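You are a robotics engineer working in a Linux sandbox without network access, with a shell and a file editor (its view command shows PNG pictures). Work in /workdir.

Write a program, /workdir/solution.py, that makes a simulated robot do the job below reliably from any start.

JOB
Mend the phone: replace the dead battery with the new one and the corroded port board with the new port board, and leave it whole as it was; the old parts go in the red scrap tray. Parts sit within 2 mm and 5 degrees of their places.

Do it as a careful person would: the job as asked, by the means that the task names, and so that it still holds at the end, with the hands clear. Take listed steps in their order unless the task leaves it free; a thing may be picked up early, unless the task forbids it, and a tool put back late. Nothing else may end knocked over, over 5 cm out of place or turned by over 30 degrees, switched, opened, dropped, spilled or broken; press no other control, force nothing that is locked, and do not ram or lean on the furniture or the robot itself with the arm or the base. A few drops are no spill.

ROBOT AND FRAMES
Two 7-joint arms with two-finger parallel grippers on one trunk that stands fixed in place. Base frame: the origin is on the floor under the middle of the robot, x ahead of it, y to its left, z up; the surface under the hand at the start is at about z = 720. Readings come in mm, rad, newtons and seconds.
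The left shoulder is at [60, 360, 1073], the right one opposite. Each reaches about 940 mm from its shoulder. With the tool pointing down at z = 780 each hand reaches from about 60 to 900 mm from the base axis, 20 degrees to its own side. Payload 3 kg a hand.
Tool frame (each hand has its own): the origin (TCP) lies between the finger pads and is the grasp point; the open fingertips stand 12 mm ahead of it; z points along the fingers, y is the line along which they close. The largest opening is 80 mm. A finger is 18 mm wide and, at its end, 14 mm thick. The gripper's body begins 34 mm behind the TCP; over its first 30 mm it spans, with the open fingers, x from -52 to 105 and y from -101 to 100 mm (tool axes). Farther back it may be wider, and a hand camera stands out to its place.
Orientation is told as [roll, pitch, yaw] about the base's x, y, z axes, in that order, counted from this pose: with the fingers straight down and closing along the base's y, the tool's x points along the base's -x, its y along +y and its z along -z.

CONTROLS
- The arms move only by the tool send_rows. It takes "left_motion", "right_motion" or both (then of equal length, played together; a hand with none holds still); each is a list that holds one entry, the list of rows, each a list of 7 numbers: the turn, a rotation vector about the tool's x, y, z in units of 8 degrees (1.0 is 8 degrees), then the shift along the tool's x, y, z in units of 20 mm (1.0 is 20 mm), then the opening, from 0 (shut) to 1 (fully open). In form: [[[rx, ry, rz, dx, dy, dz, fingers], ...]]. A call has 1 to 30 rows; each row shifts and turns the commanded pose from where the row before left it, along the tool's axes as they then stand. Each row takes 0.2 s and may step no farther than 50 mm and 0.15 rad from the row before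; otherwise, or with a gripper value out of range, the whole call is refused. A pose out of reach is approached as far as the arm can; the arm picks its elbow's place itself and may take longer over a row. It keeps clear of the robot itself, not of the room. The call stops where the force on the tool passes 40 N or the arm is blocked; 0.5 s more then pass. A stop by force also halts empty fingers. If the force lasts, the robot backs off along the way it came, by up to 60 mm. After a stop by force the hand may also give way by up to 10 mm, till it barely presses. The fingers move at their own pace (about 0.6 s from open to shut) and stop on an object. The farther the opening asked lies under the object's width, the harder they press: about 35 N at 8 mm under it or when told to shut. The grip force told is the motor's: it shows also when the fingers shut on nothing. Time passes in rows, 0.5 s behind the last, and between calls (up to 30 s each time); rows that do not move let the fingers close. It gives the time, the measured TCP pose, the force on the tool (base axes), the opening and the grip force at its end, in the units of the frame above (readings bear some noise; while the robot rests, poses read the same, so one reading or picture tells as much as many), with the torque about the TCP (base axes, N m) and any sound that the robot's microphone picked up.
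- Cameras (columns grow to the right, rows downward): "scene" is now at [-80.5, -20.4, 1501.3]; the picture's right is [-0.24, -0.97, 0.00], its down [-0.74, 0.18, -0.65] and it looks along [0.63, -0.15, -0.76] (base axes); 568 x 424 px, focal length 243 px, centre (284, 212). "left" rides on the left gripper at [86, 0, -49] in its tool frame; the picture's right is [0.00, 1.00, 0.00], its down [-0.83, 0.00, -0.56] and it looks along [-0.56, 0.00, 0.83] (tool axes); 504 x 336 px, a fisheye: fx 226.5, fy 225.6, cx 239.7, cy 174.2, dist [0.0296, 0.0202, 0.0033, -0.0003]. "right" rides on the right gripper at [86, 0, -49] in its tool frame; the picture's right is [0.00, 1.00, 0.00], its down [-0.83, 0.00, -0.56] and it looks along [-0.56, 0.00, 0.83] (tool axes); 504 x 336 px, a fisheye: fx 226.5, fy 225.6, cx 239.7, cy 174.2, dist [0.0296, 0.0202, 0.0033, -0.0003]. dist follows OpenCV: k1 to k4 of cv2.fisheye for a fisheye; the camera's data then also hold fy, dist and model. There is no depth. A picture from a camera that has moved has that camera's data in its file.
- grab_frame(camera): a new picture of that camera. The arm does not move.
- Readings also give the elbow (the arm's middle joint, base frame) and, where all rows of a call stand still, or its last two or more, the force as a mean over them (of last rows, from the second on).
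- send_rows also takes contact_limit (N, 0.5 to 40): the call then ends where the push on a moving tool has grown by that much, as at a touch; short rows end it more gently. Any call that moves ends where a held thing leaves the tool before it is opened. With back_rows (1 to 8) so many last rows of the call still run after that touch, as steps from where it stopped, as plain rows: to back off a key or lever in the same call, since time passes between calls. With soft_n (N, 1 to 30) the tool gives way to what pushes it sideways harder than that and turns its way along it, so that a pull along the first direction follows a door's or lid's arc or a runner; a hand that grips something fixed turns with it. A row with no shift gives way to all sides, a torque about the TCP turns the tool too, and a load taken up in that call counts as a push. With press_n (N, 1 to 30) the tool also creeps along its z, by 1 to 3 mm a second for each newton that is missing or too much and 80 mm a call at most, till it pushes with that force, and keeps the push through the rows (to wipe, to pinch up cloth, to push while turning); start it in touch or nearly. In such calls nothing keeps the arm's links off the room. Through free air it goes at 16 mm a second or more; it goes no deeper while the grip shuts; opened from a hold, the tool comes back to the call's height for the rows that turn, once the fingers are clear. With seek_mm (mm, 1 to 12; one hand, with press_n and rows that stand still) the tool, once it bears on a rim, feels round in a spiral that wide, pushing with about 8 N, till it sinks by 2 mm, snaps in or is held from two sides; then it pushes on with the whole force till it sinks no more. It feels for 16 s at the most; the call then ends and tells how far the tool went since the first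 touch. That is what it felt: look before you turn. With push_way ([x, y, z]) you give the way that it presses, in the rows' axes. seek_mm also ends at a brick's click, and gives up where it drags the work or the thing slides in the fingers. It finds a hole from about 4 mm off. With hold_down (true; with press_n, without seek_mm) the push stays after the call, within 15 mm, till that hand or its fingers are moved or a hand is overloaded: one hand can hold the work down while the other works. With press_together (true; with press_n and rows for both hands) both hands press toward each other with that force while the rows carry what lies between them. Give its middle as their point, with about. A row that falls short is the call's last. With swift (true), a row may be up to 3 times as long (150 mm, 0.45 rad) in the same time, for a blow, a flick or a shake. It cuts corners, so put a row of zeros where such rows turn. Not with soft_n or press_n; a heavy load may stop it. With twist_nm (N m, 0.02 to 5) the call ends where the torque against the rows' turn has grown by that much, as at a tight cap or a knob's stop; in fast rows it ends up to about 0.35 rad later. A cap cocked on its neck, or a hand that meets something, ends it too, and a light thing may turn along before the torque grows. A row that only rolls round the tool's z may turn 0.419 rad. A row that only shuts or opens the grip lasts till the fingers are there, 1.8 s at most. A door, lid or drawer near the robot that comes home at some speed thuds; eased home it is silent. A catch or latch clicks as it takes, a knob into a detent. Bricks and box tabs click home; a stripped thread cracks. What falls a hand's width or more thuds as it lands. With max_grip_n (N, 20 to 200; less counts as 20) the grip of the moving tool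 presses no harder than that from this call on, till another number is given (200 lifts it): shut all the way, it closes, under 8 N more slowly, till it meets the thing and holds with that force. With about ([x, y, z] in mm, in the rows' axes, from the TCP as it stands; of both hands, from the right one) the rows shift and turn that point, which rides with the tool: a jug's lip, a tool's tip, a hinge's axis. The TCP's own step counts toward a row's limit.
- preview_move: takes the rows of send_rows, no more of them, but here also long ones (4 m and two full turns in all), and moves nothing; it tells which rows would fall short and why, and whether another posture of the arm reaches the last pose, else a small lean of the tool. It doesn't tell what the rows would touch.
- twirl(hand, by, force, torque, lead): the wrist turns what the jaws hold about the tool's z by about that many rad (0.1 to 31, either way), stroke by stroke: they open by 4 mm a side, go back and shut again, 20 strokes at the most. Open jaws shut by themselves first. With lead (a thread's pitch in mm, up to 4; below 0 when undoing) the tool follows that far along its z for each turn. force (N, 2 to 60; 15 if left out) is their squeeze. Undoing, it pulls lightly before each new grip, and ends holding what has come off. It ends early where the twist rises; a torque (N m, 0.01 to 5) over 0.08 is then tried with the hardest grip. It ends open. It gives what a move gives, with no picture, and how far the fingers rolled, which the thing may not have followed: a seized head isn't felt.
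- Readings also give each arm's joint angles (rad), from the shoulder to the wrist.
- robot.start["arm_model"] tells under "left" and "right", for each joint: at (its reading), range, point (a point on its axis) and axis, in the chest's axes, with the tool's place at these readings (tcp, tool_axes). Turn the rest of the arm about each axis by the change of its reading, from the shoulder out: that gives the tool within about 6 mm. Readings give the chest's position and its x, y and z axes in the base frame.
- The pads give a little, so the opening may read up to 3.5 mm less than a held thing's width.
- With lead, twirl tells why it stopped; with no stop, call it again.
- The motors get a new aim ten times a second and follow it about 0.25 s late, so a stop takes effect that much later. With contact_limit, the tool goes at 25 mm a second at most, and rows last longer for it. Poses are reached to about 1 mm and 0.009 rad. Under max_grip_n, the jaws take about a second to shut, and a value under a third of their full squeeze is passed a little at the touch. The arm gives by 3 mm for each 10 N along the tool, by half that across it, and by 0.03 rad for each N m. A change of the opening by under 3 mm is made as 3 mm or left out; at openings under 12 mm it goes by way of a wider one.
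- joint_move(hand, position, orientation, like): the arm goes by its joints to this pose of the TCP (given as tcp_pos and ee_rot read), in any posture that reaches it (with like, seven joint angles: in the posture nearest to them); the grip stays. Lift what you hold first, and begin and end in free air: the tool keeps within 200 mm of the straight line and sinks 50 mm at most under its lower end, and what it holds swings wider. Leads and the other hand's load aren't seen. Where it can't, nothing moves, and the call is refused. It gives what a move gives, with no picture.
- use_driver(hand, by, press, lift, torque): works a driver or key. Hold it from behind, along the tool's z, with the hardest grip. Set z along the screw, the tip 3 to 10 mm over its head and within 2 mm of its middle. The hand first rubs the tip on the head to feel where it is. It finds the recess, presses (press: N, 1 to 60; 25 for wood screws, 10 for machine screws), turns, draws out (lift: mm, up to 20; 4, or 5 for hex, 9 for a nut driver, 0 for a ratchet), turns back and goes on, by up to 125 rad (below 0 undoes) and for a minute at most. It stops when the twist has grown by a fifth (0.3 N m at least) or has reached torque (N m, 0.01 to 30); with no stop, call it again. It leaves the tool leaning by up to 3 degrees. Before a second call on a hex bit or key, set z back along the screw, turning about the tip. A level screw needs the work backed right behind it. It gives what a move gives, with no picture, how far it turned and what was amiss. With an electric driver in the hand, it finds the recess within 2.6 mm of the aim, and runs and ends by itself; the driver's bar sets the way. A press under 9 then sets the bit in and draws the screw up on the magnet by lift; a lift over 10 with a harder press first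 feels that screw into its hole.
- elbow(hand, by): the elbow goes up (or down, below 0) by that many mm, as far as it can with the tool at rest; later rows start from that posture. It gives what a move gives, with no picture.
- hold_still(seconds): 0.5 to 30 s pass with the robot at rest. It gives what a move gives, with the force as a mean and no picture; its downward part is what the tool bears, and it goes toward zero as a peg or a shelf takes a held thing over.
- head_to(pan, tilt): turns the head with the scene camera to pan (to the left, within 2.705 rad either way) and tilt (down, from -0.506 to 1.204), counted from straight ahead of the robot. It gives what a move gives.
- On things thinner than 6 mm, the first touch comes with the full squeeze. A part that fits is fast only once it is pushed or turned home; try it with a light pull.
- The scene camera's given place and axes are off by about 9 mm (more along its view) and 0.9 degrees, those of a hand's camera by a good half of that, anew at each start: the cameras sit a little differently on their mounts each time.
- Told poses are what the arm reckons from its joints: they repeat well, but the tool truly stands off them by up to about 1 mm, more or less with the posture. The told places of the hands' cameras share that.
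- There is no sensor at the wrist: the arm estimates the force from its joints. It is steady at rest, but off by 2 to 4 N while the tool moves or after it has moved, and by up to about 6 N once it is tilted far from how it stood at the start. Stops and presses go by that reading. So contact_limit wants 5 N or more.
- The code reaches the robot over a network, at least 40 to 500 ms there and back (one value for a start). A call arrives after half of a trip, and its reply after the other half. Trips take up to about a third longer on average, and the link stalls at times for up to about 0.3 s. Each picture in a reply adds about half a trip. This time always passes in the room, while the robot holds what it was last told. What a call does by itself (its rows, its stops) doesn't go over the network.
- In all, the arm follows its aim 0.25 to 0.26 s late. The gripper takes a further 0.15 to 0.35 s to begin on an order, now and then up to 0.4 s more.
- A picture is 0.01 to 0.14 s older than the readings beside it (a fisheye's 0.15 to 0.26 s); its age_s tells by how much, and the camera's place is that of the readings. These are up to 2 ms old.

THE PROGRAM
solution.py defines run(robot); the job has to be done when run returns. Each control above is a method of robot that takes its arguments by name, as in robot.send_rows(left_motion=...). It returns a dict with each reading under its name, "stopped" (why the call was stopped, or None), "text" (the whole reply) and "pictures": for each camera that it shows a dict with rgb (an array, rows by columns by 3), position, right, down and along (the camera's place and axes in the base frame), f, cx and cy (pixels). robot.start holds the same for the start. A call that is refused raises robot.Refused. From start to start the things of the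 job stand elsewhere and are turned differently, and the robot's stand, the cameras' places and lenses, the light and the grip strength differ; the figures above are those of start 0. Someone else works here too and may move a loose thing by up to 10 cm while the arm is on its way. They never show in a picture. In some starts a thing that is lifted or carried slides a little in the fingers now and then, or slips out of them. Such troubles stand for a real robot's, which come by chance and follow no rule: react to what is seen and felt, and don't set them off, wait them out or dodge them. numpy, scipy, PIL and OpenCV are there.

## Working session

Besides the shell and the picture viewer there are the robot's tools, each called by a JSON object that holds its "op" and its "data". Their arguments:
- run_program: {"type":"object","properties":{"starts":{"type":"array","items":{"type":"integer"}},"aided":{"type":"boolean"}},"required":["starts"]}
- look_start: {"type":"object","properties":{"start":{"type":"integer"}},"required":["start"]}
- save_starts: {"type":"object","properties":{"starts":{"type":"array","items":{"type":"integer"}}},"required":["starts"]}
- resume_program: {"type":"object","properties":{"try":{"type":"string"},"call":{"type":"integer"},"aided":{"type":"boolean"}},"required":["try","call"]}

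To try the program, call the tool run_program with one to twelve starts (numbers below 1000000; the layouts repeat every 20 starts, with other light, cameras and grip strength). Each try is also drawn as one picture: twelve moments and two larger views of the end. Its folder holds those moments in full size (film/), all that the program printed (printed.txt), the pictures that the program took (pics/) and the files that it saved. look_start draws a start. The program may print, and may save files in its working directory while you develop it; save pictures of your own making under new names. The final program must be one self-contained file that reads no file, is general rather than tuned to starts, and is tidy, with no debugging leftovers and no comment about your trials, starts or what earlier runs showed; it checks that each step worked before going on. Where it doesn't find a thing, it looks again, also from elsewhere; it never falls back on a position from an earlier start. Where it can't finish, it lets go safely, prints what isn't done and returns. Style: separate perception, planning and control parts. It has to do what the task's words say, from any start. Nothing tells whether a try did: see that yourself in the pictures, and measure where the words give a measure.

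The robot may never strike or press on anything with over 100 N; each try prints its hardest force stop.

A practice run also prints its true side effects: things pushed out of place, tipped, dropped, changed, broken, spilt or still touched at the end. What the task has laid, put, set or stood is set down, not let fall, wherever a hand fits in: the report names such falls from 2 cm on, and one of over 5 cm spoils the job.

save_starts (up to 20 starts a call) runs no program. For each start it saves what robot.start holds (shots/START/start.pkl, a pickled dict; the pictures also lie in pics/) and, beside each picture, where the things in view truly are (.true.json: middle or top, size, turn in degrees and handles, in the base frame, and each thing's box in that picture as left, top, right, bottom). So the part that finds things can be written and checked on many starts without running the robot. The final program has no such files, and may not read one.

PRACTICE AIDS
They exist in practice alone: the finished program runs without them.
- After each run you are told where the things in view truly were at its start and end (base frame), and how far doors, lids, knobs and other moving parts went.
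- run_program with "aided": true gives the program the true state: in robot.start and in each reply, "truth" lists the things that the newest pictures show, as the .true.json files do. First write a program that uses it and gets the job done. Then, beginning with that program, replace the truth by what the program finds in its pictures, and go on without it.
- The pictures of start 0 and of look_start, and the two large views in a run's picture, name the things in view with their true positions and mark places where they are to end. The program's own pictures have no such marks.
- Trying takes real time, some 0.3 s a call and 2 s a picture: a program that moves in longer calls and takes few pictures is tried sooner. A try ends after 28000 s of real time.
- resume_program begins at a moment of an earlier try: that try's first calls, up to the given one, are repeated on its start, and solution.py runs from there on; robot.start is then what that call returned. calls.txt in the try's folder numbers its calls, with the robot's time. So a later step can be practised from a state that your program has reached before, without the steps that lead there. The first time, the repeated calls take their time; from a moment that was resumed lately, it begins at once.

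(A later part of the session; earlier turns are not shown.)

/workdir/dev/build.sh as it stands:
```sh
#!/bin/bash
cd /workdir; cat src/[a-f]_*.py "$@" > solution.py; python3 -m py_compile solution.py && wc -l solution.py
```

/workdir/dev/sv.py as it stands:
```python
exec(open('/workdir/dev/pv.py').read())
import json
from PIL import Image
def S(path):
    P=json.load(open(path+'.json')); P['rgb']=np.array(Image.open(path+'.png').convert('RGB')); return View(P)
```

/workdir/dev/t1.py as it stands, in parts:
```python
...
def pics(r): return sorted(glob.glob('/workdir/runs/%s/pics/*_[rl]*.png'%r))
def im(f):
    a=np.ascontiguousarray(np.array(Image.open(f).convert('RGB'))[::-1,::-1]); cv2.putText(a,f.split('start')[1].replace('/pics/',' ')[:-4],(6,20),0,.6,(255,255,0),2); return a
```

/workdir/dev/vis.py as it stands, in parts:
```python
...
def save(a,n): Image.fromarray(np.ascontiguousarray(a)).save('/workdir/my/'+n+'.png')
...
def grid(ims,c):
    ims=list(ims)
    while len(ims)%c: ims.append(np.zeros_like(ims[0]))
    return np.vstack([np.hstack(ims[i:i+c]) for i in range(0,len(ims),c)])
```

```bash
cd /workdir; for r in runs/04[01]_*; do grep -A7 -E "DRAG" $r/log.txt | grep -v " n2 " | sed 's/  */ /g' | cut -c1-130 | head -22; grep "##" $r/log.txt; echo; done
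```

```text
 DRAG loudspeaker [ 580.8 -113. 753.4 0. 0. 177.6] [ 49.5 -49.5] 1.0s
31 t402 r n23 [ 580.4 -112.2 778.4] [ 0.1 -0.1 177.5] o0.0 g2 F[-1. 0.1 -0.2] 
32 t404 r n6 [ 580.7 -112.3 761. ] [ 0.1 -0.1 177.5] o0.0 g2 F[ 1.2 -0.5 0.4] CL 
34 t407 r n20 [ 581.2 -112.4 759. ] [ 0.1 -0.1 177.5] o0.0 g2 F[-0.4 1.3 0.9] CL touch
35 t412 r n24 [ 613.7 -147.1 732.1] [ 0.1 -0.2 177.5] o0.1 g0 F[0.9 0.1 0.5] CL STOP stopped in row 18 (right hand): the force on 
 truth loudspeaker [ 579. -114. 738. 175. 37.]
36 t416 r n22 [587.7 -98. 782.1] [ 0.2 -0.1 90. ] o0.0 g0 F[ 0.8 -0.1 -0.8] 
## Searching for the loudspeaker.
## OK take out the loudspeaker

 DRAG corroded port board [707.7 132.9 744.7 0. 0. -97.4] [21.21 21.21] 3.7s
19 t404 l n9 [707.7 133.2 770.9] [ -0.2 -0.2 -97.3] o0.0 g19 F[ 0. 2.2 -1. ] 
20 t406 l n7 [708. 133.2 752.7] [ -0.2 -0.2 -97.3] o0.0 g19 F[ 0.2 1.5 -0.1] CL 
22 t409 l n21 [708. 133.1 749.6] [ -0.1 -0.2 -97.3] o0.0 g20 F[0.1 2.3 2.1] CL touch
23 t412 l n11 [728.8 153.4 741. ] [ -0.1 -0.2 -97.3] o0.0 g19 F[-1.2 -2.2 6.4] CL 
 truth back cover [687. 185. 724. -90. 0.]
 truth corroded port board [712. 135. 722. -17. 0.]
--
 DRAG corroded port board [ 712.5 135.1 735.3 0. 0. -106.9] [90. 0.] 0.7s
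55 t455 l n5 [712.3 135.5 770.6] [ -0.2 0. -107.2] o0.0 g19 F[ 0.3 -0.1 1.2] 
56 t458 l n10 [712.1 135.4 742.6] [ -0.2 0.1 -107.2] o0.0 g19 F[-0.7 0.8 0.7] CL 
58 t463 l n20 [712.4 135.3 735.4] [ -0.2 0. -107.2] o0.0 g19 F[-0.5 2.4 0.4] CL touch
59 t469 l n30 [799.5 135. 735.5] [ -0.2 0. -107.2] o0.0 g20 F[-2.1 1.9 5.6] CL 
 truth corroded port board [797. 135. 722. -16. 0.]
60 t470 l n1 [801.5 135.2 735.4] [ -0.2 0. -107.2] o0.0 g19 F[-2.4 1.2 5.9] CL 
## Trying again: the left hand was stopped in row 12 (left hand): the held thing left the tool; the commanded pose is now the measured one.
## OK put the corroded port board in the scrap tray
```

```bash
cd /workdir/dev; timeout 550 python3 mc1.py 0 24 > o0.txt 2>&1 & timeout 550 python3 mc1.py 1 24 > o1.txt 2>&1; wait; cat o0.txt o1.txt | sort -n | cut -c1-130; cd ..; dev/build.sh; awk 'length>100{print FILENAME":"FNR": "length}' solution.py; grep -n -i -E "pickle|open\(|hook|practice|truth" solution.py; mkdir -p old/src_042; cp src/*.py old/src_042
```

```text
0 {'ok': 16, 'regrip': 7, 'drag': 1} [] 11s
1 {'ok': 21, 'regrip': 3} [] 4s
2 {'ok': 19, 'regrip': 5} [] 10s
3 {'ok': 11, 'regrip': 4, 'drag': 1} [] 17s
4 {'ok': 15, 'regrip': 9} [] 9s
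5 {'regrip': 7, 'ok': 17} [] 8s
6 {'ok': 21, 'regrip': 3} [] 7s
7 {'ok': 20, 'regrip': 4} [] 7s
8 {'ok': 16, 'regrip': 5, 'drag': 1} [] 16s
9 {'ok': 21, 'regrip': 3} [] 12s
10 {'ok': 11, 'regrip': 13} [] 18s
11 {'ok': 24} [] 1s
12 {'ok': 23, 'regrip': 1} [] 5s
13 {'ok': 12, 'regrip': 4} [] 6s
14 {'regrip': 5, 'ok': 13, 'drag': 3, 'leandrag': 3} [] 36s
15 {'ok': 13, 'regrip': 2, 'drag': 1} [] 10s
16 {'ok': 19, 'regrip': 5} [] 7s
17 {'ok': 14, 'regrip': 10} [] 17s
18 {'ok': 21, 'regrip': 3} [] 8s
19 {'regrip': 6, 'ok': 18} [] 10s
1756 solution.py
```

{"op": "run_program", "data": {"starts": [610,611,612,613,614,615,616,617,618,619]}}

```text
start 610: the program ran to its end; ended at 748 s after 424 calls; force stops 0; side effects: none; picture: runs/042_start610/film.png
truly, at the start (base frame, mm): new port board middle [459.0, -149.0, 732.0], turned -175.0 degrees; new battery middle [479.0, -232.0, 732.0], turned -160.0 degrees; back cover middle [660.0, -118.0, 759.0], turned -180.0 degrees; red scrap tray top [855.0, -243.0, 724.0], turned -180.0 degrees; new parts mat middle [471.0, -198.0, 725.0], turned -166.0 degrees; leaflet middle [723.0, -439.0, 853.0], turned 180.0 degrees; clamped phone middle [660.0, -127.0, 740.0], turned -180.0 degrees
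truly, at the end (base frame, mm): new port board middle [660.0, -69.0, 757.0], turned -180.0 degrees; new battery middle [659.0, -112.0, 758.0], turned -180.0 degrees; back cover middle [660.0, -118.0, 759.0], turned 180.0 degrees; dead battery middle [826.0, -242.0, 726.0], turned 90.0 degrees; corroded port board middle [849.0, -203.0, 726.0], turned 179.0 degrees; red scrap tray top [847.0, -242.0, 724.0], turned 180.0 degrees; new parts mat middle [471.0, -198.0, 725.0], turned -166.0 degrees
Done: take off the back cover.
Done: take out the coil plate.
Done: take out the loudspeaker.
Searching for the dead battery.
Done: put the dead battery in the scrap tray.
Done: put the corroded port board in the scrap tray.
Done: fit the new port board.
Trying again: the new battery is not held; the fingers are 34 mm apart.
Done: fit the new battery.
Done: refit the loudspeaker.
Done: refit the coil plate.
Done: refit the back cover.
Searching for the dead battery.
Done: see that the dead battery is still in the tray.
Done: see that the corroded port board is still in the tray.

start 611: the program ran to its end; ended at 624 s after 364 calls; force stops 0; side effects: none; picture: runs/042_start611/film.png
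truly, at the start (base frame, mm): new port board middle [379.0, -51.0, 732.0], turned 160.0 degrees; new battery middle [363.0, -134.0, 732.0], turned 175.0 degrees; back cover middle [560.0, -68.0, 759.0], turned -180.0 degrees; red scrap tray top [755.0, -193.0, 724.0], turned -180.0 degrees; leaflet middle [511.0, -397.0, 853.0], turned -179.0 degrees; clamped phone middle [560.0, -77.0, 740.0], turned -180.0 degrees; red scrap tray middle [755.0, -193.0, 734.0], turned -180.0 degrees; new parts mat middle [369.0, -100.0, 725.0], turned 169.0 degrees
truly, at the end (base frame, mm): new port board middle [560.0, -19.0, 757.0], turned 180.0 degrees; new battery middle [560.0, -62.0, 758.0], turned 180.0 degrees; back cover middle [560.0, -68.0, 759.0], turned -180.0 degrees; dead battery middle [755.0, -162.0, 726.0], turned -180.0 degrees; red scrap tray top [755.0, -193.0, 724.0], turned -180.0 degrees; leaflet middle [511.0, -397.0, 853.0], turned -179.0 degrees
Done: take off the back cover.
Done: take out the coil plate.
Done: take out the loudspeaker.
Done: put the dead battery in the scrap tray.
Done: put the corroded port board in the scrap tray.
Done: fit the new port board.
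Done: fit the new battery.
Done: refit the loudspeaker.
Done: refit the coil plate.
Done: refit the back cover.
Done: see that the dead battery is still in the tray.
Done: see that the corroded port board is still in the tray.

start 612: the program ran to its end; ended at 560 s after 352 calls; force stops 0; side effects: none; picture: runs/042_start612/film.png
truly, at the start (base frame, mm): new port board middle [398.0, -71.0, 732.0], turned 168.0 degrees; new battery middle [394.0, -156.0, 732.0], turned -177.0 degrees; back cover middle [560.0, -18.0, 759.0], turned -180.0 degrees; red scrap tray top [755.0, -143.0, 724.0], turned -180.0 degrees; leaflet middle [491.0, -389.0, 853.0], turned -180.0 degrees; clamped phone middle [560.0, -27.0, 740.0], turned -180.0 degrees; new parts mat middle [396.0, -121.0, 725.0], turned 177.0 degrees; red scrap tray middle [755.0, -143.0, 734.0], turned -180.0 degrees
truly, at the end (base frame, mm): new port board middle [559.0, 31.0, 757.0], turned 180.0 degrees; new battery middle [559.0, -12.0, 758.0], turned -180.0 degrees; back cover middle [560.0, -18.0, 759.0], turned 180.0 degrees; dead battery middle [754.0, -174.0, 726.0], turned -180.0 degrees; corroded port board middle [755.0, -111.0, 726.0], turned -180.0 degrees; red scrap tray top [755.0, -143.0, 724.0], turned -180.0 degrees; leaflet middle [491.0, -389.0, 853.0], turned -180.0 degrees
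Done: take off the back cover.
Done: take out the coil plate.
Done: take out the loudspeaker.
Done: put the dead battery in the scrap tray.
Done: put the corroded port board in the scrap tray.
Done: fit the new port board.
Done: fit the new battery.
Done: refit the loudspeaker.
Done: refit the coil plate.
Done: refit the back cover.
Done: see that the dead battery is still in the tray.
Done: see that the corroded port board is still in the tray.

start 613: the program ran to its end; ended at 549 s after 350 calls; force stops 0; side effects: none; picture: runs/042_start613/film.png
truly, at the start (base frame, mm): new port board middle [362.0, -43.0, 732.0], turned 170.0 degrees; new battery middle [361.0, -128.0, 732.0], turned -175.0 degrees; back cover middle [560.0, -18.0, 759.0], turned -180.0 degrees; red scrap tray top [755.0, -143.0, 724.0], turned -180.0 degrees; leaflet middle [578.0, -410.0, 853.0], turned 176.0 degrees; red scrap tray middle [755.0, -143.0, 734.0], turned -180.0 degrees; clamped phone middle [560.0, -27.0, 740.0], turned -180.0 degrees; new parts mat middle [361.0, -93.0, 725.0], turned 179.0 degrees
truly, at the end (base frame, mm): new port board middle [561.0, 31.0, 757.0], turned 180.0 degrees; new battery middle [560.0, -12.0, 758.0], turned 180.0 degrees; back cover middle [560.0, -18.0, 759.0], turned -180.0 degrees; dead battery middle [755.0, -174.0, 726.0], turned -180.0 degrees; corroded port board middle [755.0, -112.0, 726.0], turned 180.0 degrees; red scrap tray top [755.0, -143.0, 724.0], turned 180.0 degrees; leaflet middle [578.0, -410.0, 853.0], turned 176.0 degrees
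Done: take off the back cover.
Done: take out the coil plate.
Done: take out the loudspeaker.
Done: put the dead battery in the scrap tray.
Done: put the corroded port board in the scrap tray.
Done: fit the new port board.
Done: fit the new battery.
Done: refit the loudspeaker.
Done: refit the coil plate.
Done: refit the back cover.
Done: see that the dead battery is still in the tray.
Done: see that the corroded port board is still in the tray.

start 614: the program ran to its end; ended at 624 s after 345 calls; force stops 0; side effects: none; picture: runs/042_start614/film.png
truly, at the start (base frame, mm): new port board middle [431.0, 24.0, 732.0], turned 175.0 degrees; new battery middle [436.0, -61.0, 732.0], turned -170.0 degrees; back cover middle [610.0, -18.0, 759.0], turned -180.0 degrees; red scrap tray top [805.0, -143.0, 724.0], turned -180.0 degrees; leaflet middle [572.0, -348.0, 853.0], turned 175.0 degrees; clamped phone middle [610.0, -27.0, 740.0], turned -180.0 degrees; red scrap tray middle [805.0, -143.0, 734.0], turned -180.0 degrees; new parts mat middle [434.0, -26.0, 725.0], turned -176.0 degrees
truly, at the end (base frame, mm): new port board middle [610.0, 31.0, 757.0], turned 180.0 degrees; new battery middle [610.0, -12.0, 758.0], turned -180.0 degrees; back cover middle [610.0, -18.0, 759.0], turned -180.0 degrees; dead battery middle [804.0, -174.0, 726.0], turned -180.0 degrees; corroded port board middle [805.0, -127.0, 726.0], turned -180.0 degrees; red scrap tray top [805.0, -143.0, 724.0], turned -180.0 degrees; leaflet middle [572.0, -348.0, 853.0], turned 175.0 degrees
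Done: take off the back cover.
Done: take out the coil plate.
Done: take out the loudspeaker.
Done: put the dead battery in the scrap tray.
Done: put the corroded port board in the scrap tray.
Done: fit the new port board.
Done: fit the new battery.
Done: refit the loudspeaker.
Done: refit the coil plate.
Done: refit the back cover.
Done: see that the dead battery is still in the tray.
Done: see that the corroded port board is still in the tray.

start 615: the program ran to its end; ended at 592 s after 366 calls; force stops 0; side effects: none; picture: runs/042_start615/film.png
truly, at the start (base frame, mm): new port board middle [388.0, -52.0, 732.0], turned 163.0 degrees; new battery middle [375.0, -136.0, 732.0], turned 178.0 degrees; back cover middle [560.0, -18.0, 759.0], turned -180.0 degrees; red scrap tray top [755.0, -143.0, 724.0], turned -180.0 degrees; leaflet middle [580.0, -379.0, 853.0], turned -179.0 degrees; clamped phone middle [560.0, -27.0, 740.0], turned -180.0 degrees; red scrap tray middle [755.0, -143.0, 734.0], turned -180.0 degrees; new parts mat middle [380.0, -101.0, 725.0], turned 172.0 degrees
truly, at the end (base frame, mm): new port board middle [560.0, 31.0, 757.0], turned 180.0 degrees; new battery middle [560.0, -12.0, 758.0], turned -180.0 degrees; back cover middle [560.0, -18.0, 759.0], turned -180.0 degrees; dead battery middle [755.0, -111.0, 726.0], turned -180.0 degrees; corroded port board middle [755.0, -168.0, 726.0], turned -180.0 degrees; red scrap tray top [755.0, -143.0, 724.0], turned 180.0 degrees; leaflet middle [580.0, -379.0, 853.0], turned -179.0 degrees
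Done: take off the back cover.
Trying again: the coil plate is not held; the fingers are 46 mm apart.
Done: take out the coil plate.
Done: take out the loudspeaker.
Done: put the dead battery in the scrap tray.
Done: put the corroded port board in the scrap tray.
Trying again: the right hand was stopped in row 5 (right hand): the held thing left the tool; the commanded pose is now the measured one.
Done: fit the new port board.
Done: fit the new battery.
Done: refit the loudspeaker.
Done: refit the coil plate.
Done: refit the back cover.
Done: see that the dead battery is still in the tray.
Done: see that the corroded port board is still in the tray.

start 616: the program ran to its end; ended at 578 s after 345 calls; force stops 0; side effects: none; picture: runs/042_start616/film.png
truly, at the start (base frame, mm): new port board middle [403.0, -205.0, 732.0], turned 161.0 degrees; new battery middle [388.0, -289.0, 732.0], turned 176.0 degrees; back cover middle [560.0, -118.0, 759.0], turned -180.0 degrees; red scrap tray top [755.0, -243.0, 724.0], turned -180.0 degrees; leaflet middle [658.0, -503.0, 853.0], turned 177.0 degrees; clamped phone middle [560.0, -127.0, 740.0], turned -180.0 degrees; new parts mat middle [394.0, -254.0, 725.0], turned 170.0 degrees; red scrap tray middle [755.0, -243.0, 734.0], turned -180.0 degrees
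truly, at the end (base frame, mm): new port board middle [560.0, -69.0, 757.0], turned 180.0 degrees; new battery middle [560.0, -111.0, 758.0], turned -180.0 degrees; back cover middle [560.0, -118.0, 759.0], turned -180.0 degrees; dead battery middle [755.0, -274.0, 726.0], turned 180.0 degrees; corroded port board middle [755.0, -212.0, 726.0], turned 180.0 degrees; red scrap tray top [755.0, -243.0, 724.0], turned -180.0 degrees; new parts mat middle [394.0, -254.0, 725.0], turned 170.0 degrees; leaflet middle [658.0, -503.0, 853.0], turned 177.0 degrees
Done: take off the back cover.
Done: take out the coil plate.
Done: take out the loudspeaker.
Done: put the dead battery in the scrap tray.
Done: put the corroded port board in the scrap tray.
Done: fit the new port board.
Done: fit the new battery.
Done: refit the loudspeaker.
Done: refit the coil plate.
Done: refit the back cover.
Done: see that the dead battery is still in the tray.
Done: see that the corroded port board is still in the tray.

start 617: the program ran to its end; ended at 516 s after 342 calls; force stops 0; side effects: none; picture: runs/042_start617/film.png
truly, at the start (base frame, mm): new port board middle [355.0, -55.0, 732.0], turned -175.0 degrees; new battery middle [377.0, -138.0, 732.0], turned -160.0 degrees; back cover middle [560.0, -68.0, 759.0], turned -180.0 degrees; red scrap tray top [755.0, -193.0, 724.0], turned -180.0 degrees; leaflet middle [508.0, -437.0, 853.0], turned 176.0 degrees; new parts mat middle [368.0, -104.0, 725.0], turned -166.0 degrees; clamped phone middle [560.0, -77.0, 740.0], turned -180.0 degrees; red scrap tray middle [755.0, -193.0, 734.0], turned -180.0 degrees
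truly, at the end (base frame, mm): new port board middle [562.0, -19.0, 757.0], turned -180.0 degrees; new battery middle [561.0, -62.0, 758.0], turned -180.0 degrees; back cover middle [561.0, -68.0, 759.0], turned -180.0 degrees; dead battery middle [755.0, -224.0, 726.0], turned -180.0 degrees; corroded port board middle [755.0, -161.0, 726.0], turned -180.0 degrees; red scrap tray top [755.0, -193.0, 724.0], turned -180.0 degrees; leaflet middle [508.0, -437.0, 853.0], turned 176.0 degrees
Done: take off the back cover.
Done: take out the coil plate.
Done: take out the loudspeaker.
Done: put the dead battery in the scrap tray.
Done: put the corroded port board in the scrap tray.
Done: fit the new port board.
Done: fit the new battery.
Done: refit the loudspeaker.
Done: refit the coil plate.
Done: refit the back cover.
Done: see that the dead battery is still in the tray.
Done: see that the corroded port board is still in the tray.

start 618: the program ran to its end; ended at 594 s after 381 calls; force stops 0; side effects: none; picture: runs/042_start618/film.png
truly, at the start (base frame, mm): new port board middle [351.0, -89.0, 732.0], turned 165.0 degrees; new battery middle [342.0, -174.0, 732.0], turned 180.0 degrees; back cover middle [560.0, -18.0, 759.0], turned -180.0 degrees; red scrap tray top [755.0, -143.0, 724.0], turned -180.0 degrees; leaflet middle [638.0, -393.0, 853.0], turned -172.0 degrees; red scrap tray middle [755.0, -143.0, 734.0], turned -180.0 degrees; clamped phone middle [560.0, -27.0, 740.0], turned -180.0 degrees; charge port board middle [958.0, -183.0, 732.0], turned 163.0 degrees; new parts mat middle [346.0, -139.0, 725.0], turned 174.0 degrees; charge port board middle [959.0, -118.0, 732.0], turned -12.0 degrees
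truly, at the end (base frame, mm): new port board middle [560.0, 31.0, 757.0], turned 180.0 degrees; new battery middle [560.0, -11.0, 758.0], turned 180.0 degrees; back cover middle [560.0, -18.0, 759.0], turned -180.0 degrees; dead battery middle [755.0, -111.0, 726.0], turned -180.0 degrees; corroded port board middle [755.0, -160.0, 726.0], turned -180.0 degrees; red scrap tray top [755.0, -143.0, 724.0], turned -180.0 degrees; leaflet middle [638.0, -393.0, 853.0], turned -172.0 degrees
Done: take off the back cover.
Done: take out the coil plate.
Done: take out the loudspeaker.
Done: put the dead battery in the scrap tray.
Done: put the corroded port board in the scrap tray.
Trying again: the right hand was stopped in row 9 (right hand): the held thing left the tool; the commanded pose is now the measured one.
Done: fit the new port board.
Done: fit the new battery.
Done: refit the loudspeaker.
Done: refit the coil plate.
Done: refit the back cover.
Done: see that the dead battery is still in the tray.
Done: see that the corroded port board is still in the tray.

start 619: the program ran to its end; ended at 548 s after 344 calls; force stops 0; side effects: none; picture: runs/042_start619/film.png
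truly, at the start (base frame, mm): new port board middle [399.0, -48.0, 732.0], turned 147.0 degrees; new battery middle [364.0, -125.0, 732.0], turned 162.0 degrees; back cover middle [560.0, -68.0, 759.0], turned -180.0 degrees; red scrap tray top [755.0, -193.0, 724.0], turned -180.0 degrees; leaflet middle [543.0, -420.0, 853.0], turned -180.0 degrees; clamped phone middle [560.0, -77.0, 740.0], turned -180.0 degrees; red scrap tray middle [755.0, -193.0, 734.0], turned -180.0 degrees; new parts mat middle [379.0, -93.0, 725.0], turned 156.0 degrees
truly, at the end (base frame, mm): new port board middle [560.0, -19.0, 757.0], turned -180.0 degrees; new battery middle [560.0, -62.0, 758.0], turned -180.0 degrees; back cover middle [560.0, -68.0, 759.0], turned -180.0 degrees; dead battery middle [754.0, -224.0, 726.0], turned -180.0 degrees; corroded port board middle [755.0, -162.0, 726.0], turned -180.0 degrees; red scrap tray top [755.0, -193.0, 724.0], turned 180.0 degrees; leaflet middle [543.0, -420.0, 853.0], turned -180.0 degrees
Done: take off the back cover.
Done: take out the coil plate.
Done: take out the loudspeaker.
Done: put the dead battery in the scrap tray.
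Done: put the corroded port board in the scrap tray.
Done: fit the new port board.
Done: fit the new battery.
Done: refit the loudspeaker.
Done: refit the coil plate.
Done: refit the back cover.
Done: see that the dead battery is still in the tray.
Done: see that the corroded port board is still in the tray.
```

```bash
cd /workdir; ls; ls -d */ | head -30; ls runs 2>/dev/null | tail -15; cat dev/t1.py; diff <(cat solution.py) <(cat old/src_042/*.py) | head
```

```text
__pycache__
dev
my
old
pics
runs
shots
solution.py
src
start0
__pycache__/
dev/
my/
old/
pics/
runs/
shots/
src/
start0/
037_start479
038_start467
039_start473
040_start473
041_start467
042_start610
042_start611
042_start612
042_start613
042_start614
042_start615
042_start616
042_start617
042_start618
042_start619
exec(open('/workdir/dev/sv.py').read())
def pics(r): return sorted(glob.glob('/workdir/runs/%s/pics/*_[rl]*.png'%r))
def im(f):
    a=np.ascontiguousarray(np.array(Image.open(f).convert('RGB'))[::-1,::-1]); cv2.putText(a,f.split('start')[1].replace('/pics/',' ')[:-4],(6,20),0,.6,(255,255,0),2); return a
```

```bash
cd /workdir; ls runs/042_start611 runs/042_start611/film; ls runs/042_start611/pics | grep png | wc -l; cat runs/042_start611/printed.txt; cat dev/sv.py; ls runs/042_start611/pics | grep png | tail -12
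```

```text
runs/042_start611:
calls.txt
film
film.png
pics
printed.txt
solution.py

runs/042_start611/film:
00_0s.png
01_24s.png
02_51s.png
03_91s.png
04_119s.png
05_150s.png
06_188s.png
07_237s.png
08_299s.png
09_412s.png
10_511s.png
11_624s.png
76
Done: take off the back cover.
Done: take out the coil plate.
Done: take out the loudspeaker.
Done: put the dead battery in the scrap tray.
Done: put the corroded port board in the scrap tray.
Done: fit the new port board.
Done: fit the new battery.
Done: refit the loudspeaker.
Done: refit the coil plate.
Done: refit the back cover.
Done: see that the dead battery is still in the tray.
Done: see that the corroded port board is still in the tray.
exec(open('/workdir/dev/pv.py').read())
import json
from PIL import Image
def S(path):
    P=json.load(open(path+'.json')); P['rgb']=np.array(Image.open(path+'.png').convert('RGB')); return View(P)
354_right.png
357_right.png
360_right.png
369_right.png
376_right.png
379_right.png
392_right.png
396_right.png
399_right.png
402_right.png
405_right.png
408_right.png
```

```bash
cd /workdir; cat src/f_job.py
```

```text
# ======================================================================================
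# The job
# ======================================================================================

STEPS = [
    ("take off the back cover", COVER, ASIDE),
    ("take out the coil plate", COIL, ASIDE),
    ("take out the loudspeaker", SPEAKER, ASIDE),
    ("put the dead battery in the scrap tray", DEAD_BATTERY, SCRAP),
    ("put the corroded port board in the scrap tray", OLD_BOARD, SCRAP),
    ("fit the new port board", NEW_BOARD, SEAT),
    ("fit the new battery", NEW_BATTERY, SEAT),
    ("refit the loudspeaker", SPEAKER, SEAT),
    ("refit the coil plate", COIL, SEAT),
    ("refit the back cover", COVER, SEAT),
    ("see that the dead battery is still in the tray", DEAD_BATTERY, SCRAP),
    ("see that the corroded port board is still in the tray", OLD_BOARD, SCRAP),
]
ATTEMPTS = 12
BACKED_OFF = pose(z=-40)
HEAD_POSES = [(0, 0.85), (-0.35, 0.85), (0.35, 0.85), (0, 0.6), (0, 1.1)]


class Repair:
    """Works with one arm at a time, while the other waits at rest."""

    def __init__(self, robot):
        self.robot = robot
        self.arm, self.idle = Arm(robot, "right"), Arm(robot, "left")
        self.bench = None
        self.misses = []        # poses of the tool in which the present part could not be taken
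        self.lost = {TRAY}      # holders to be looked for closely before the next move
        self.fresh = set()      # holders that were, just before the present move

    def persist(self, action, *arguments):
        """Repeat an action, recovering from its mishaps, till it tells that it is through."""
        for _ in range(ATTEMPTS):
            try:
                self.recover()
                if action(*arguments):
                    return
            except Mishap as mishap:
                print(f"Trying again: {mishap}.")
        raise Failed(f"{ATTEMPTS} attempts were not enough")

    # ---- Getting ready

    def prepare(self):
        for arm in (self.arm, self.idle):
            arm.move(at_height(arm.aim, arm.reach.hover[2, 3]))
            arm.swing_to(arm.reach.rest)
        self.bench = self.survey()
        tray = self.bench.places[TRAY] @ ACROSS
        if self.idle.reach.slack(tray) > self.arm.reach.slack(tray):
            self.arm, self.idle = self.idle, self.arm
        self.arm.swing_to(self.arm.reach.hover)
        self.calibrate()
        return True

    def survey(self):
        for pan, tilt in HEAD_POSES:
            self.robot.head_to(pan=pan, tilt=tilt)
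            try:
                return Bench(View(self.robot.grab_frame(camera="scene")["pictures"]["scene"]))
            except Failed as trouble:
                print(f"Looking again: {trouble}.")
        raise Failed("the phone, the scrap tray and the new parts were not all found")

    def find_phone(self, model):
        """The phone's rough place, as a camera that is not yet calibrated can tell it."""
        guess = self.bench.places[PHONE]
        pairs = stereo_stances(self.arm.reach, guess, (WIDE_VIEW, WIDE_VIEW, 0), self.obstacles())
        for tools in islice(pairs, 4):
            sighting = detect(self.look_from(tools), model, guess, STRAY, freedoms=FREE)
            if sighting.score > SURE:
                return levelled(sighting.pose)
        raise Mishap(f"the {self.arm.side} camera does not find the phone")

    def calibrate(self):
        """Find how the camera sits on the hand, then feel for the height of the clamp's base."""
        arm, bench = self.arm, self.bench
        if arm.calibrated:
            return
        model = CLOSED_PHONE if SEAT.reached(bench, bench.face(COVER)) else bench.looks_of(PHONE)
        phone = self.find_phone(model)
        if not self.idle.calibrated:
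            # The whole map still shares the error of the head's camera.
            bench.shift((phone - bench.places[PHONE])[:2, 3])
        bench.note(PHONE, at_height(phone, TABLE))
        # How high the phone seems to stand tells, roughly, how far up the hand the camera sits.
        arm.mount = raised(arm.mount, phone[2, 3] - TABLE)
        tools = circling_stances(arm.reach, bench.places[PHONE], PHONE.length, self.obstacles())
        views = self.look_from(sorted(tools, key=arm.reach.twist))
        if len(views) < 2:
            raise Failed(f"the {arm.side} camera does not get over the phone")
        mount, sighting = fit_mount(views, model, bench.places[PHONE], arm.mount)
        if sighting.score < SURE:
            raise Mishap(f"the {arm.side} camera's pictures of the phone do not agree")
        arm.mount = mount
        bench.note(PHONE, sighting.pose)
        bench.track(views)
        astride, arm.aim_opening = plan_probe(bench), WIDEST
        self.travel(astride)
        if not arm.descend(astride, beyond=10) or arm.tool[2, 3] > astride[2, 3] + 5:
            raise Mishap("the base of the phone's clamp was not felt")
        arm.set_height(astride[2, 3])
        arm.calibrated = True

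    def change_arms(self):
        self.withdraw()
        self.arm, self.idle = self.idle, self.arm
        self.arm.swing_to(self.arm.reach.hover)
        self.calibrate()

    # ---- Getting about

    def obstacles(self):
        return self.bench.solids(without=self.arm.grip and self.arm.grip.part) if self.bench else []

    def way_to(self, tool):
        return route(self.arm.reach, self.arm.aim, tool, self.arm.solids(), self.obstacles())

    def travel(self, tool):
        """Go to above a pose of the tool."""
        step = CARRY_STEP if self.arm.grip else FREE_STEP
        self.arm.move(*self.way_to(raised(tool, STANDOFF)), step=step)

    def withdraw(self):
        self.travel(self.arm.reach.hover)
        self.arm.swing_to(self.arm.reach.rest)
        return True

    # ---- Looking

    def look_from(self, tools):
        views = []
        for tool in tools:
            self.arm.move(*self.way_to(tool), tool)
            views.append(self.arm.look())
        return views

    def locate(self, thing):
        """Measure where a thing is, searching for it if it is not where it was; true if found.

        A poor sighting counts only at the thing's last place or if another one bears it out.
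        """
        thing = self.bench.face(thing)
        last, doubtful = self.bench.places[thing], []
        for choice, (face, guess) in enumerate(self.guesses(thing)):
            seen = self.inspect(face, guess, choice % 4)
            if (seen.score > CLEAR
                    or seen.score > SURE and any(alike(seen.pose, other) for other in doubtful)
                    or seen.score > LIKELY and face is thing and alike(seen.pose, last)):
                self.bench.note(face, seen.pose)
                return True
            if seen.score > SURE:
                doubtful.append(seen.pose)
        return False

    def guesses(self, thing):
        """Models and poses to check: the thing's last place, then what looks like it from
        higher up and from all sides, then what looks like it turned over."""
        last = self.bench.places[thing]
        yield thing, last
        print(f"Searching for the {thing.name}.")
        for offset in [(0, 0), (-STRAY, 0), (STRAY, 0), (0, -STRAY), (0, STRAY)]:
            area, views = pose(*offset) @ levelled(last), []
            for tool in circling_stances(self.arm.reach, area, WIDE_VIEW, self.obstacles()):
                views += self.look_from([tool])
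                sighting = self.bench.spot(views[-1:], thing, area)
                if sighting.score > LIKELY:
                    yield thing, sighting.pose
            if thing.reverse and views:
                sighting = self.bench.spot_in_any(views, thing.reverse, area)
                if sighting.score > SURE:
                    yield thing.reverse, sighting.pose

    def inspect(self, thing, guess, choice):
        """A sighting from close by; choice picks the side from which to look."""
        for _ in range(3):
            mine, other = (arm.reach.slack(levelled(guess) @ ACROSS)
                           for arm in (self.arm, self.idle))
            if mine < min(0, other):
                self.change_arms()
            pairs = stereo_stances(self.arm.reach, guess, thing.size, self.obstacles())
            pairs = list(islice(pairs, choice + 1))
            if not pairs:
                return Sighting(guess, 0)
            sighting = self.bench.spot(self.look_from(pairs[-1]), thing, guess)
            if sighting.score < LIKELY or apart(sighting.pose, guess) < 0.4 * thing.radius:
                break
            guess = sighting.pose
        return sighting

    # ---- Moving a part

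    def advance(self, part, goal):
        """Make a part's next move; true instead if it is seen at its goal and sits fast there."""
        self.calibrate()
        # Where the fingers missed the part, another one may have come to lie in their way.
        neighbours = self.bench.neighbours(part) if self.misses else []
        for thing in (*self.lost, *neighbours, part):
            if not self.locate(thing) and thing not in neighbours:
                raise Failed(f"the {thing.name} is nowhere to be seen")
        self.fresh, self.lost = self.lost, set()
        part = self.bench.face(part)
        if part.upturned and goal is SEAT:
            goal = HANDOVER
        if goal.reached(self.bench, part) and (goal is not SEAT or self.fasten(part)):
            return True
        reaches = self.arm.reach, self.idle.reach
        plan = (plan_transfer(self.bench, reaches, part, goal, self.misses)
                or plan_drag(self.bench, reaches, part))
        if plan.reach is self.idle.reach:
            self.change_arms()
        elif isinstance(plan, Drag):
            self.drag(part, plan.start, plan.shift)
        elif plan.goal is HANDOVER:
            self.pick(plan.grip)
            self.turn_over()
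        else:
            self.pick(plan.grip)
            self.put(plan.goal, plan.spot)
        return False

    def drag(self, part, start, shift):
        self.misses.append(start)
        self.arm.aim_opening = 0
        self.travel(start)
        if not self.arm.descend(start, beyond=5):
            raise Mishap(f"the fingertips did not feel the {part.name}")
        self.arm.slide(shift)
        self.bench.note(part, shift @ self.bench.places[part])

    def pick(self, grip):
        arm, target = self.arm, self.bench.places[grip.part] @ grip.hold
        self.misses.append(target)
        arm.aim_opening = grip.opening
        self.travel(target)
        arm.descend(target, beyond=grip.deeper, within=(grip.opening - grip.width) / 6)
        if arm.tool[2, 3] > target[2, 3] + 2.2:
            raise Mishap(f"the fingers did not get down round the {grip.part.name}")
        arm.close()
        # Closing centres and squares the part; along the pads it stays where it lay.
        along, _, deep = transform(inverse(target), arm.tool[:3, 3])
        arm.grip = replace(grip, hold=grip.hold @ pose(along, 0, deep), opening=grip.width + 8)
        arm.check_grip()
        arm.move(raised(arm.aim, 9), step=4)
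        arm.check_grip()
        self.misses, arm.heard = [], ""

    def turn_over(self):
        """Pass the held part to the other hand, which sets it down the other way up."""
        giver, taker = self.arm, self.idle
        grip, giving, taking = plan_handover(self.bench, giver.reach, taker.reach, giver.grip)
        self.travel(giver.reach.hover)
        try:
            giver.move(giving, step=CARRY_STEP)
            taker.swing_to(taker.reach.hover)
            taker.aim_opening = grip.opening
            taker.move(taking @ BACKED_OFF)
            taker.move(taking, step=4)
            taker.close()
            taker.grip = grip
            if taker.holds():
                self.arm, self.idle = taker, giver
                self.bench.note(grip.part, self.bench.places[giver.grip.part])
            self.idle.open_to(WIDEST)
            self.idle.move(self.idle.aim @ BACKED_OFF, self.idle.reach.hover)
        finally:
            self.idle.swing_to(self.idle.reach.rest)
            self.arm.move(self.arm.reach.hover, step=CARRY_STEP)
        self.put(ASIDE, self.free_spot(ASIDE))
        if self.arm is taker:
            self.change_arms()

    def put(self, goal, spot):
        """Set the held part down at spot or, if that will not do, elsewhere at its goal."""
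        blocked = []
        for _ in range(4):
            self.travel(spot @ self.arm.grip.hold)
            seen = self.check_spot(goal.holder, spot) if goal.holder else spot
            if apart(seen, spot) < 5:
                if self.lower(seen, exact=goal is SEAT):
                    return
                blocked.append(seen)
            spot = self.free_spot(goal, blocked)
        raise Mishap(f"the {self.arm.grip.part.name} would not go down in its place")

    def free_spot(self, goal, blocked=()):
        for spot in goal.spots(self.bench, self.arm.reach, self.arm.grip):
            if all(apart(spot, other) > 25 for other in blocked):
                return spot
        raise Mishap(f"there is no room to put the {self.arm.grip.part.name} down")

    def check_spot(self, holder, spot):
        """Look at the holder under the held part; gives where spot on it now lies."""
        before = self.bench.places[holder]
        if holder in self.bench.track([self.arm.look()]) and holder not in self.fresh:
            self.lost.add(holder)
            raise Mishap(f"the {holder.name} is not where it was")
        return self.bench.places[holder] @ inverse(before) @ spot

    def lower(self, spot, exact):
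        """Lower the held part on spot and let go; false if it does not come to rest there."""
        arm, target = self.arm, spot @ self.arm.grip.hold
        arm.check_grip()
        touched = arm.descend(target, beyond=6, within=0.5 if exact else 1.5)
        arm.check_grip()
        # It may have slid down between the pads, by its own height at the most.
        if not touched or arm.tool[2, 3] > target[2, 3] + arm.grip.part.height + 1:
            return False
        self.release(ease=0 if exact else 2.5)
        return True

    def release(self, ease=0.0):
        """Open the fingers, rising by ease so that they drag nothing along."""
        arm, grip = self.arm, self.arm.grip
        self.bench.note(grip.part, self.bench.rested(grip.part, arm.tool @ inverse(grip.hold)))
        arm.open_to(max(grip.opening, arm.opening + 8), ease)

    def fasten(self, part):
        """Push a seated part home if it has a catch; true if it then sits fast."""
        arm = self.arm
        if not part.catch or "snap" in arm.heard:
            return True
        top = self.bench.seat(part) @ pose(z=part.height) @ ACROSS
        arm.aim_opening = 20
        self.travel(top)
        if arm.descend(top, beyond=7) and arm.tool[2, 3] < top[2, 3] + 3.5:
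            arm.push_till_snap()
        return self.locate(part) and "snap" in arm.heard and SEAT.reached(self.bench, part)

    def recover(self):
        """After a mishap, set down what the hand still holds and free the arm."""
        if self.arm.holds():
            try:
                self.put(ASIDE, self.free_spot(ASIDE))
            except Mishap:
                if self.arm.holds():
                    self.arm.creep(self.arm.tool[2, 3] - TABLE - FINGERTIP, step=2)
        if self.arm.grip:
            self.release()
        if self.arm.stuck:
            self.arm.swing_to(self.arm.reach.hover)


def run(robot):
    repair, left = Repair(robot), list(STEPS)
    try:
        repair.persist(repair.prepare)
        while left:
            words, part, goal = left[0]
            repair.persist(repair.advance, part, goal)
            print(f"Done: {words}.")
            left.pop(0)
    except Failed as trouble:
        print(f"Stopped: {trouble}.")
        print(f"Not done: {'; '.join(words for words, _, _ in left)}.")
    try:
        repair.persist(repair.withdraw)
    except Failed as trouble:
        print(f"Not done: draw the hand back; {trouble}.")
```

View /workdir/runs/042_start611/film.png

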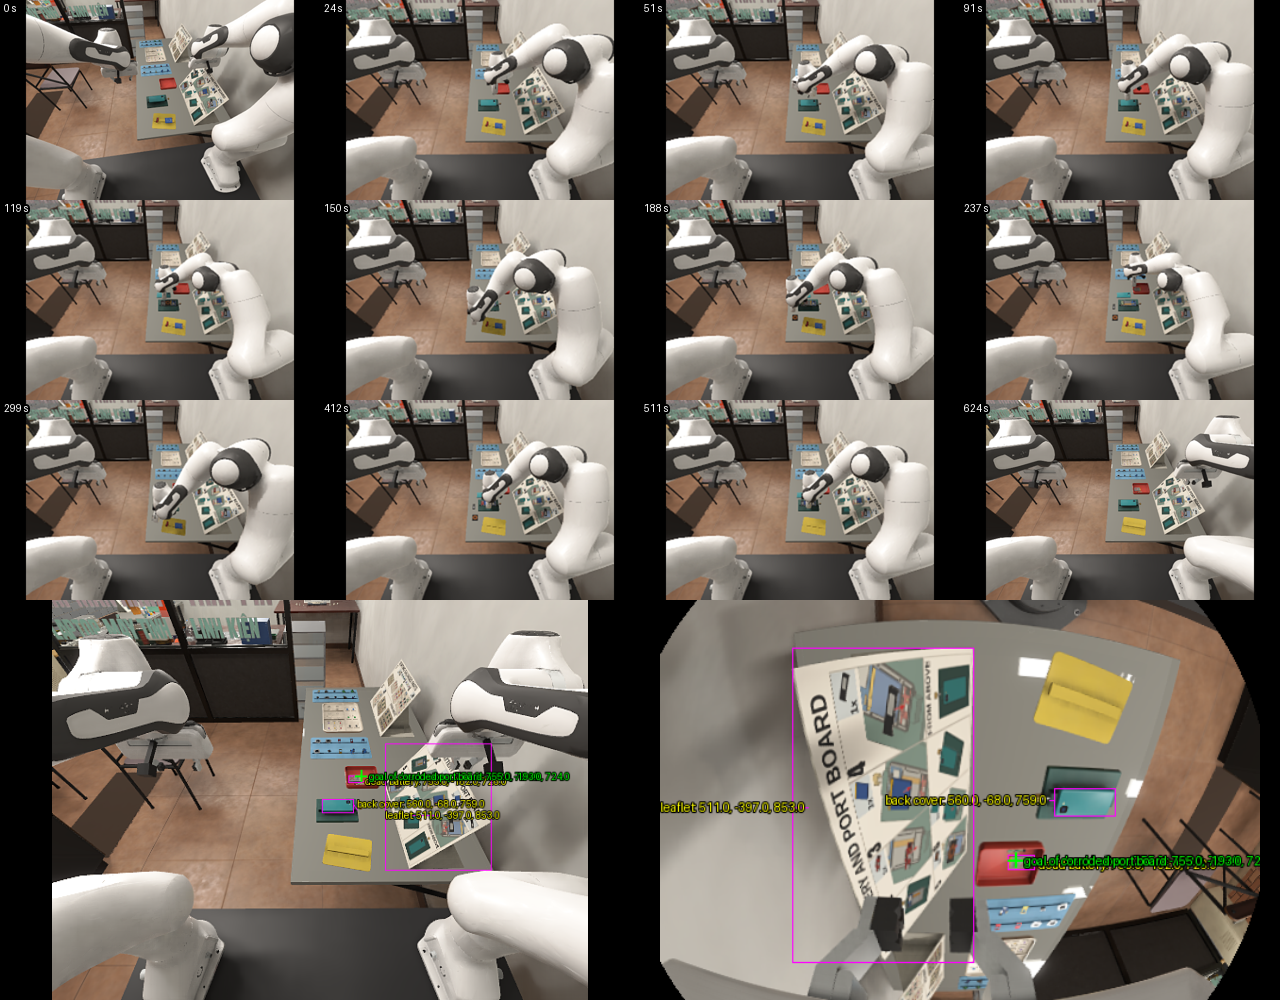

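```bash
cd /workdir/dev; cat > /tmp/e1.py <<'E'
exec(open('/workdir/dev/t1.py').read())
save(grid([im(pics('042_start%d'%s)[-1]) for s in range(610,620)],3),'a')
E
python3 /tmp/e1.py
```

```text
Traceback (most recent call last):
  File "/tmp/e1.py", line 1, in <module>
    exec(open('/workdir/dev/t1.py').read())
    ~~~~^^^^^^^^^^^^^^^^^^^^^^^^^^^^^^^^^^^
  File "<string>", line 1, in <module>
  File "<string>", line 1, in <module>
  File "<string>", line 3, in <module>
ModuleNotFoundError: No module named 'vis'
```

View /workdir/my/a.png

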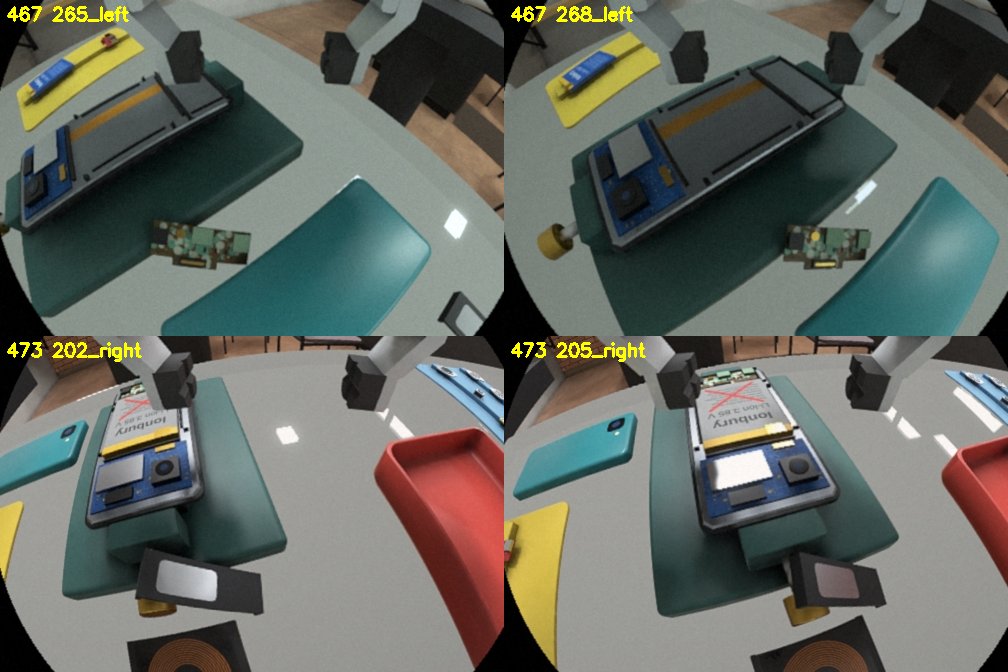

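```bash
cd /workdir/dev; PYTHONPATH=. python3 /tmp/e1.py
```

```text
Traceback (most recent call last):
  File "/tmp/e1.py", line 1, in <module>
    exec(open('/workdir/dev/t1.py').read())
    ~~~~^^^^^^^^^^^^^^^^^^^^^^^^^^^^^^^^^^^
  File "<string>", line 1, in <module>
  File "<string>", line 1, in <module>
  File "<string>", line 2, in <module>
  File "<string>", line 11, in <module>
ModuleNotFoundError: No module named 'cv2'
```

View /workdir/my/a.png

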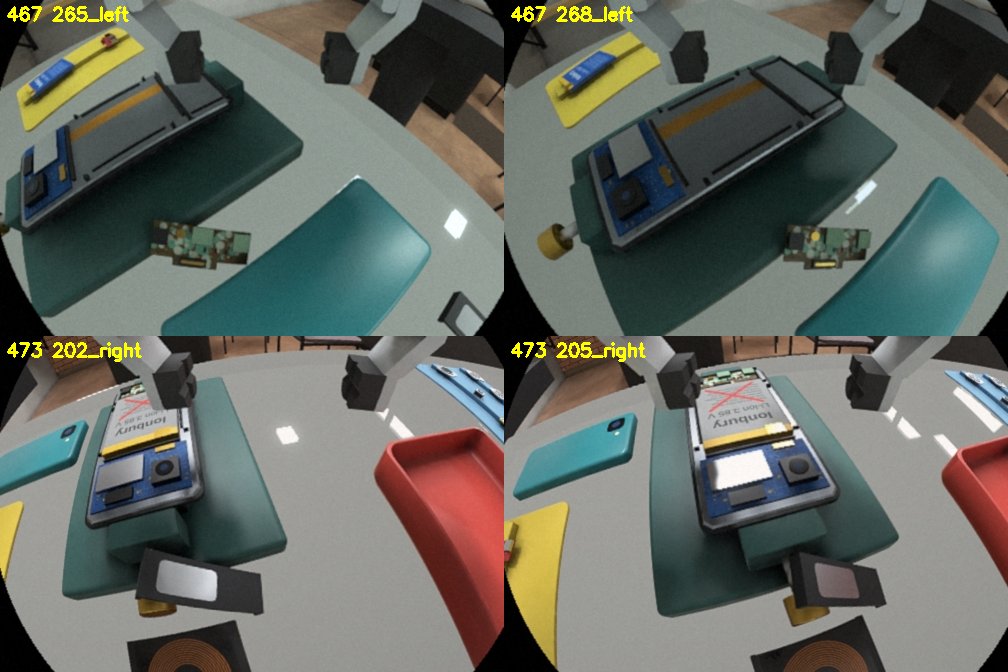

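```bash
cd /workdir/dev; python3 - < /tmp/e1.py && echo ok
```

```text
ok
```

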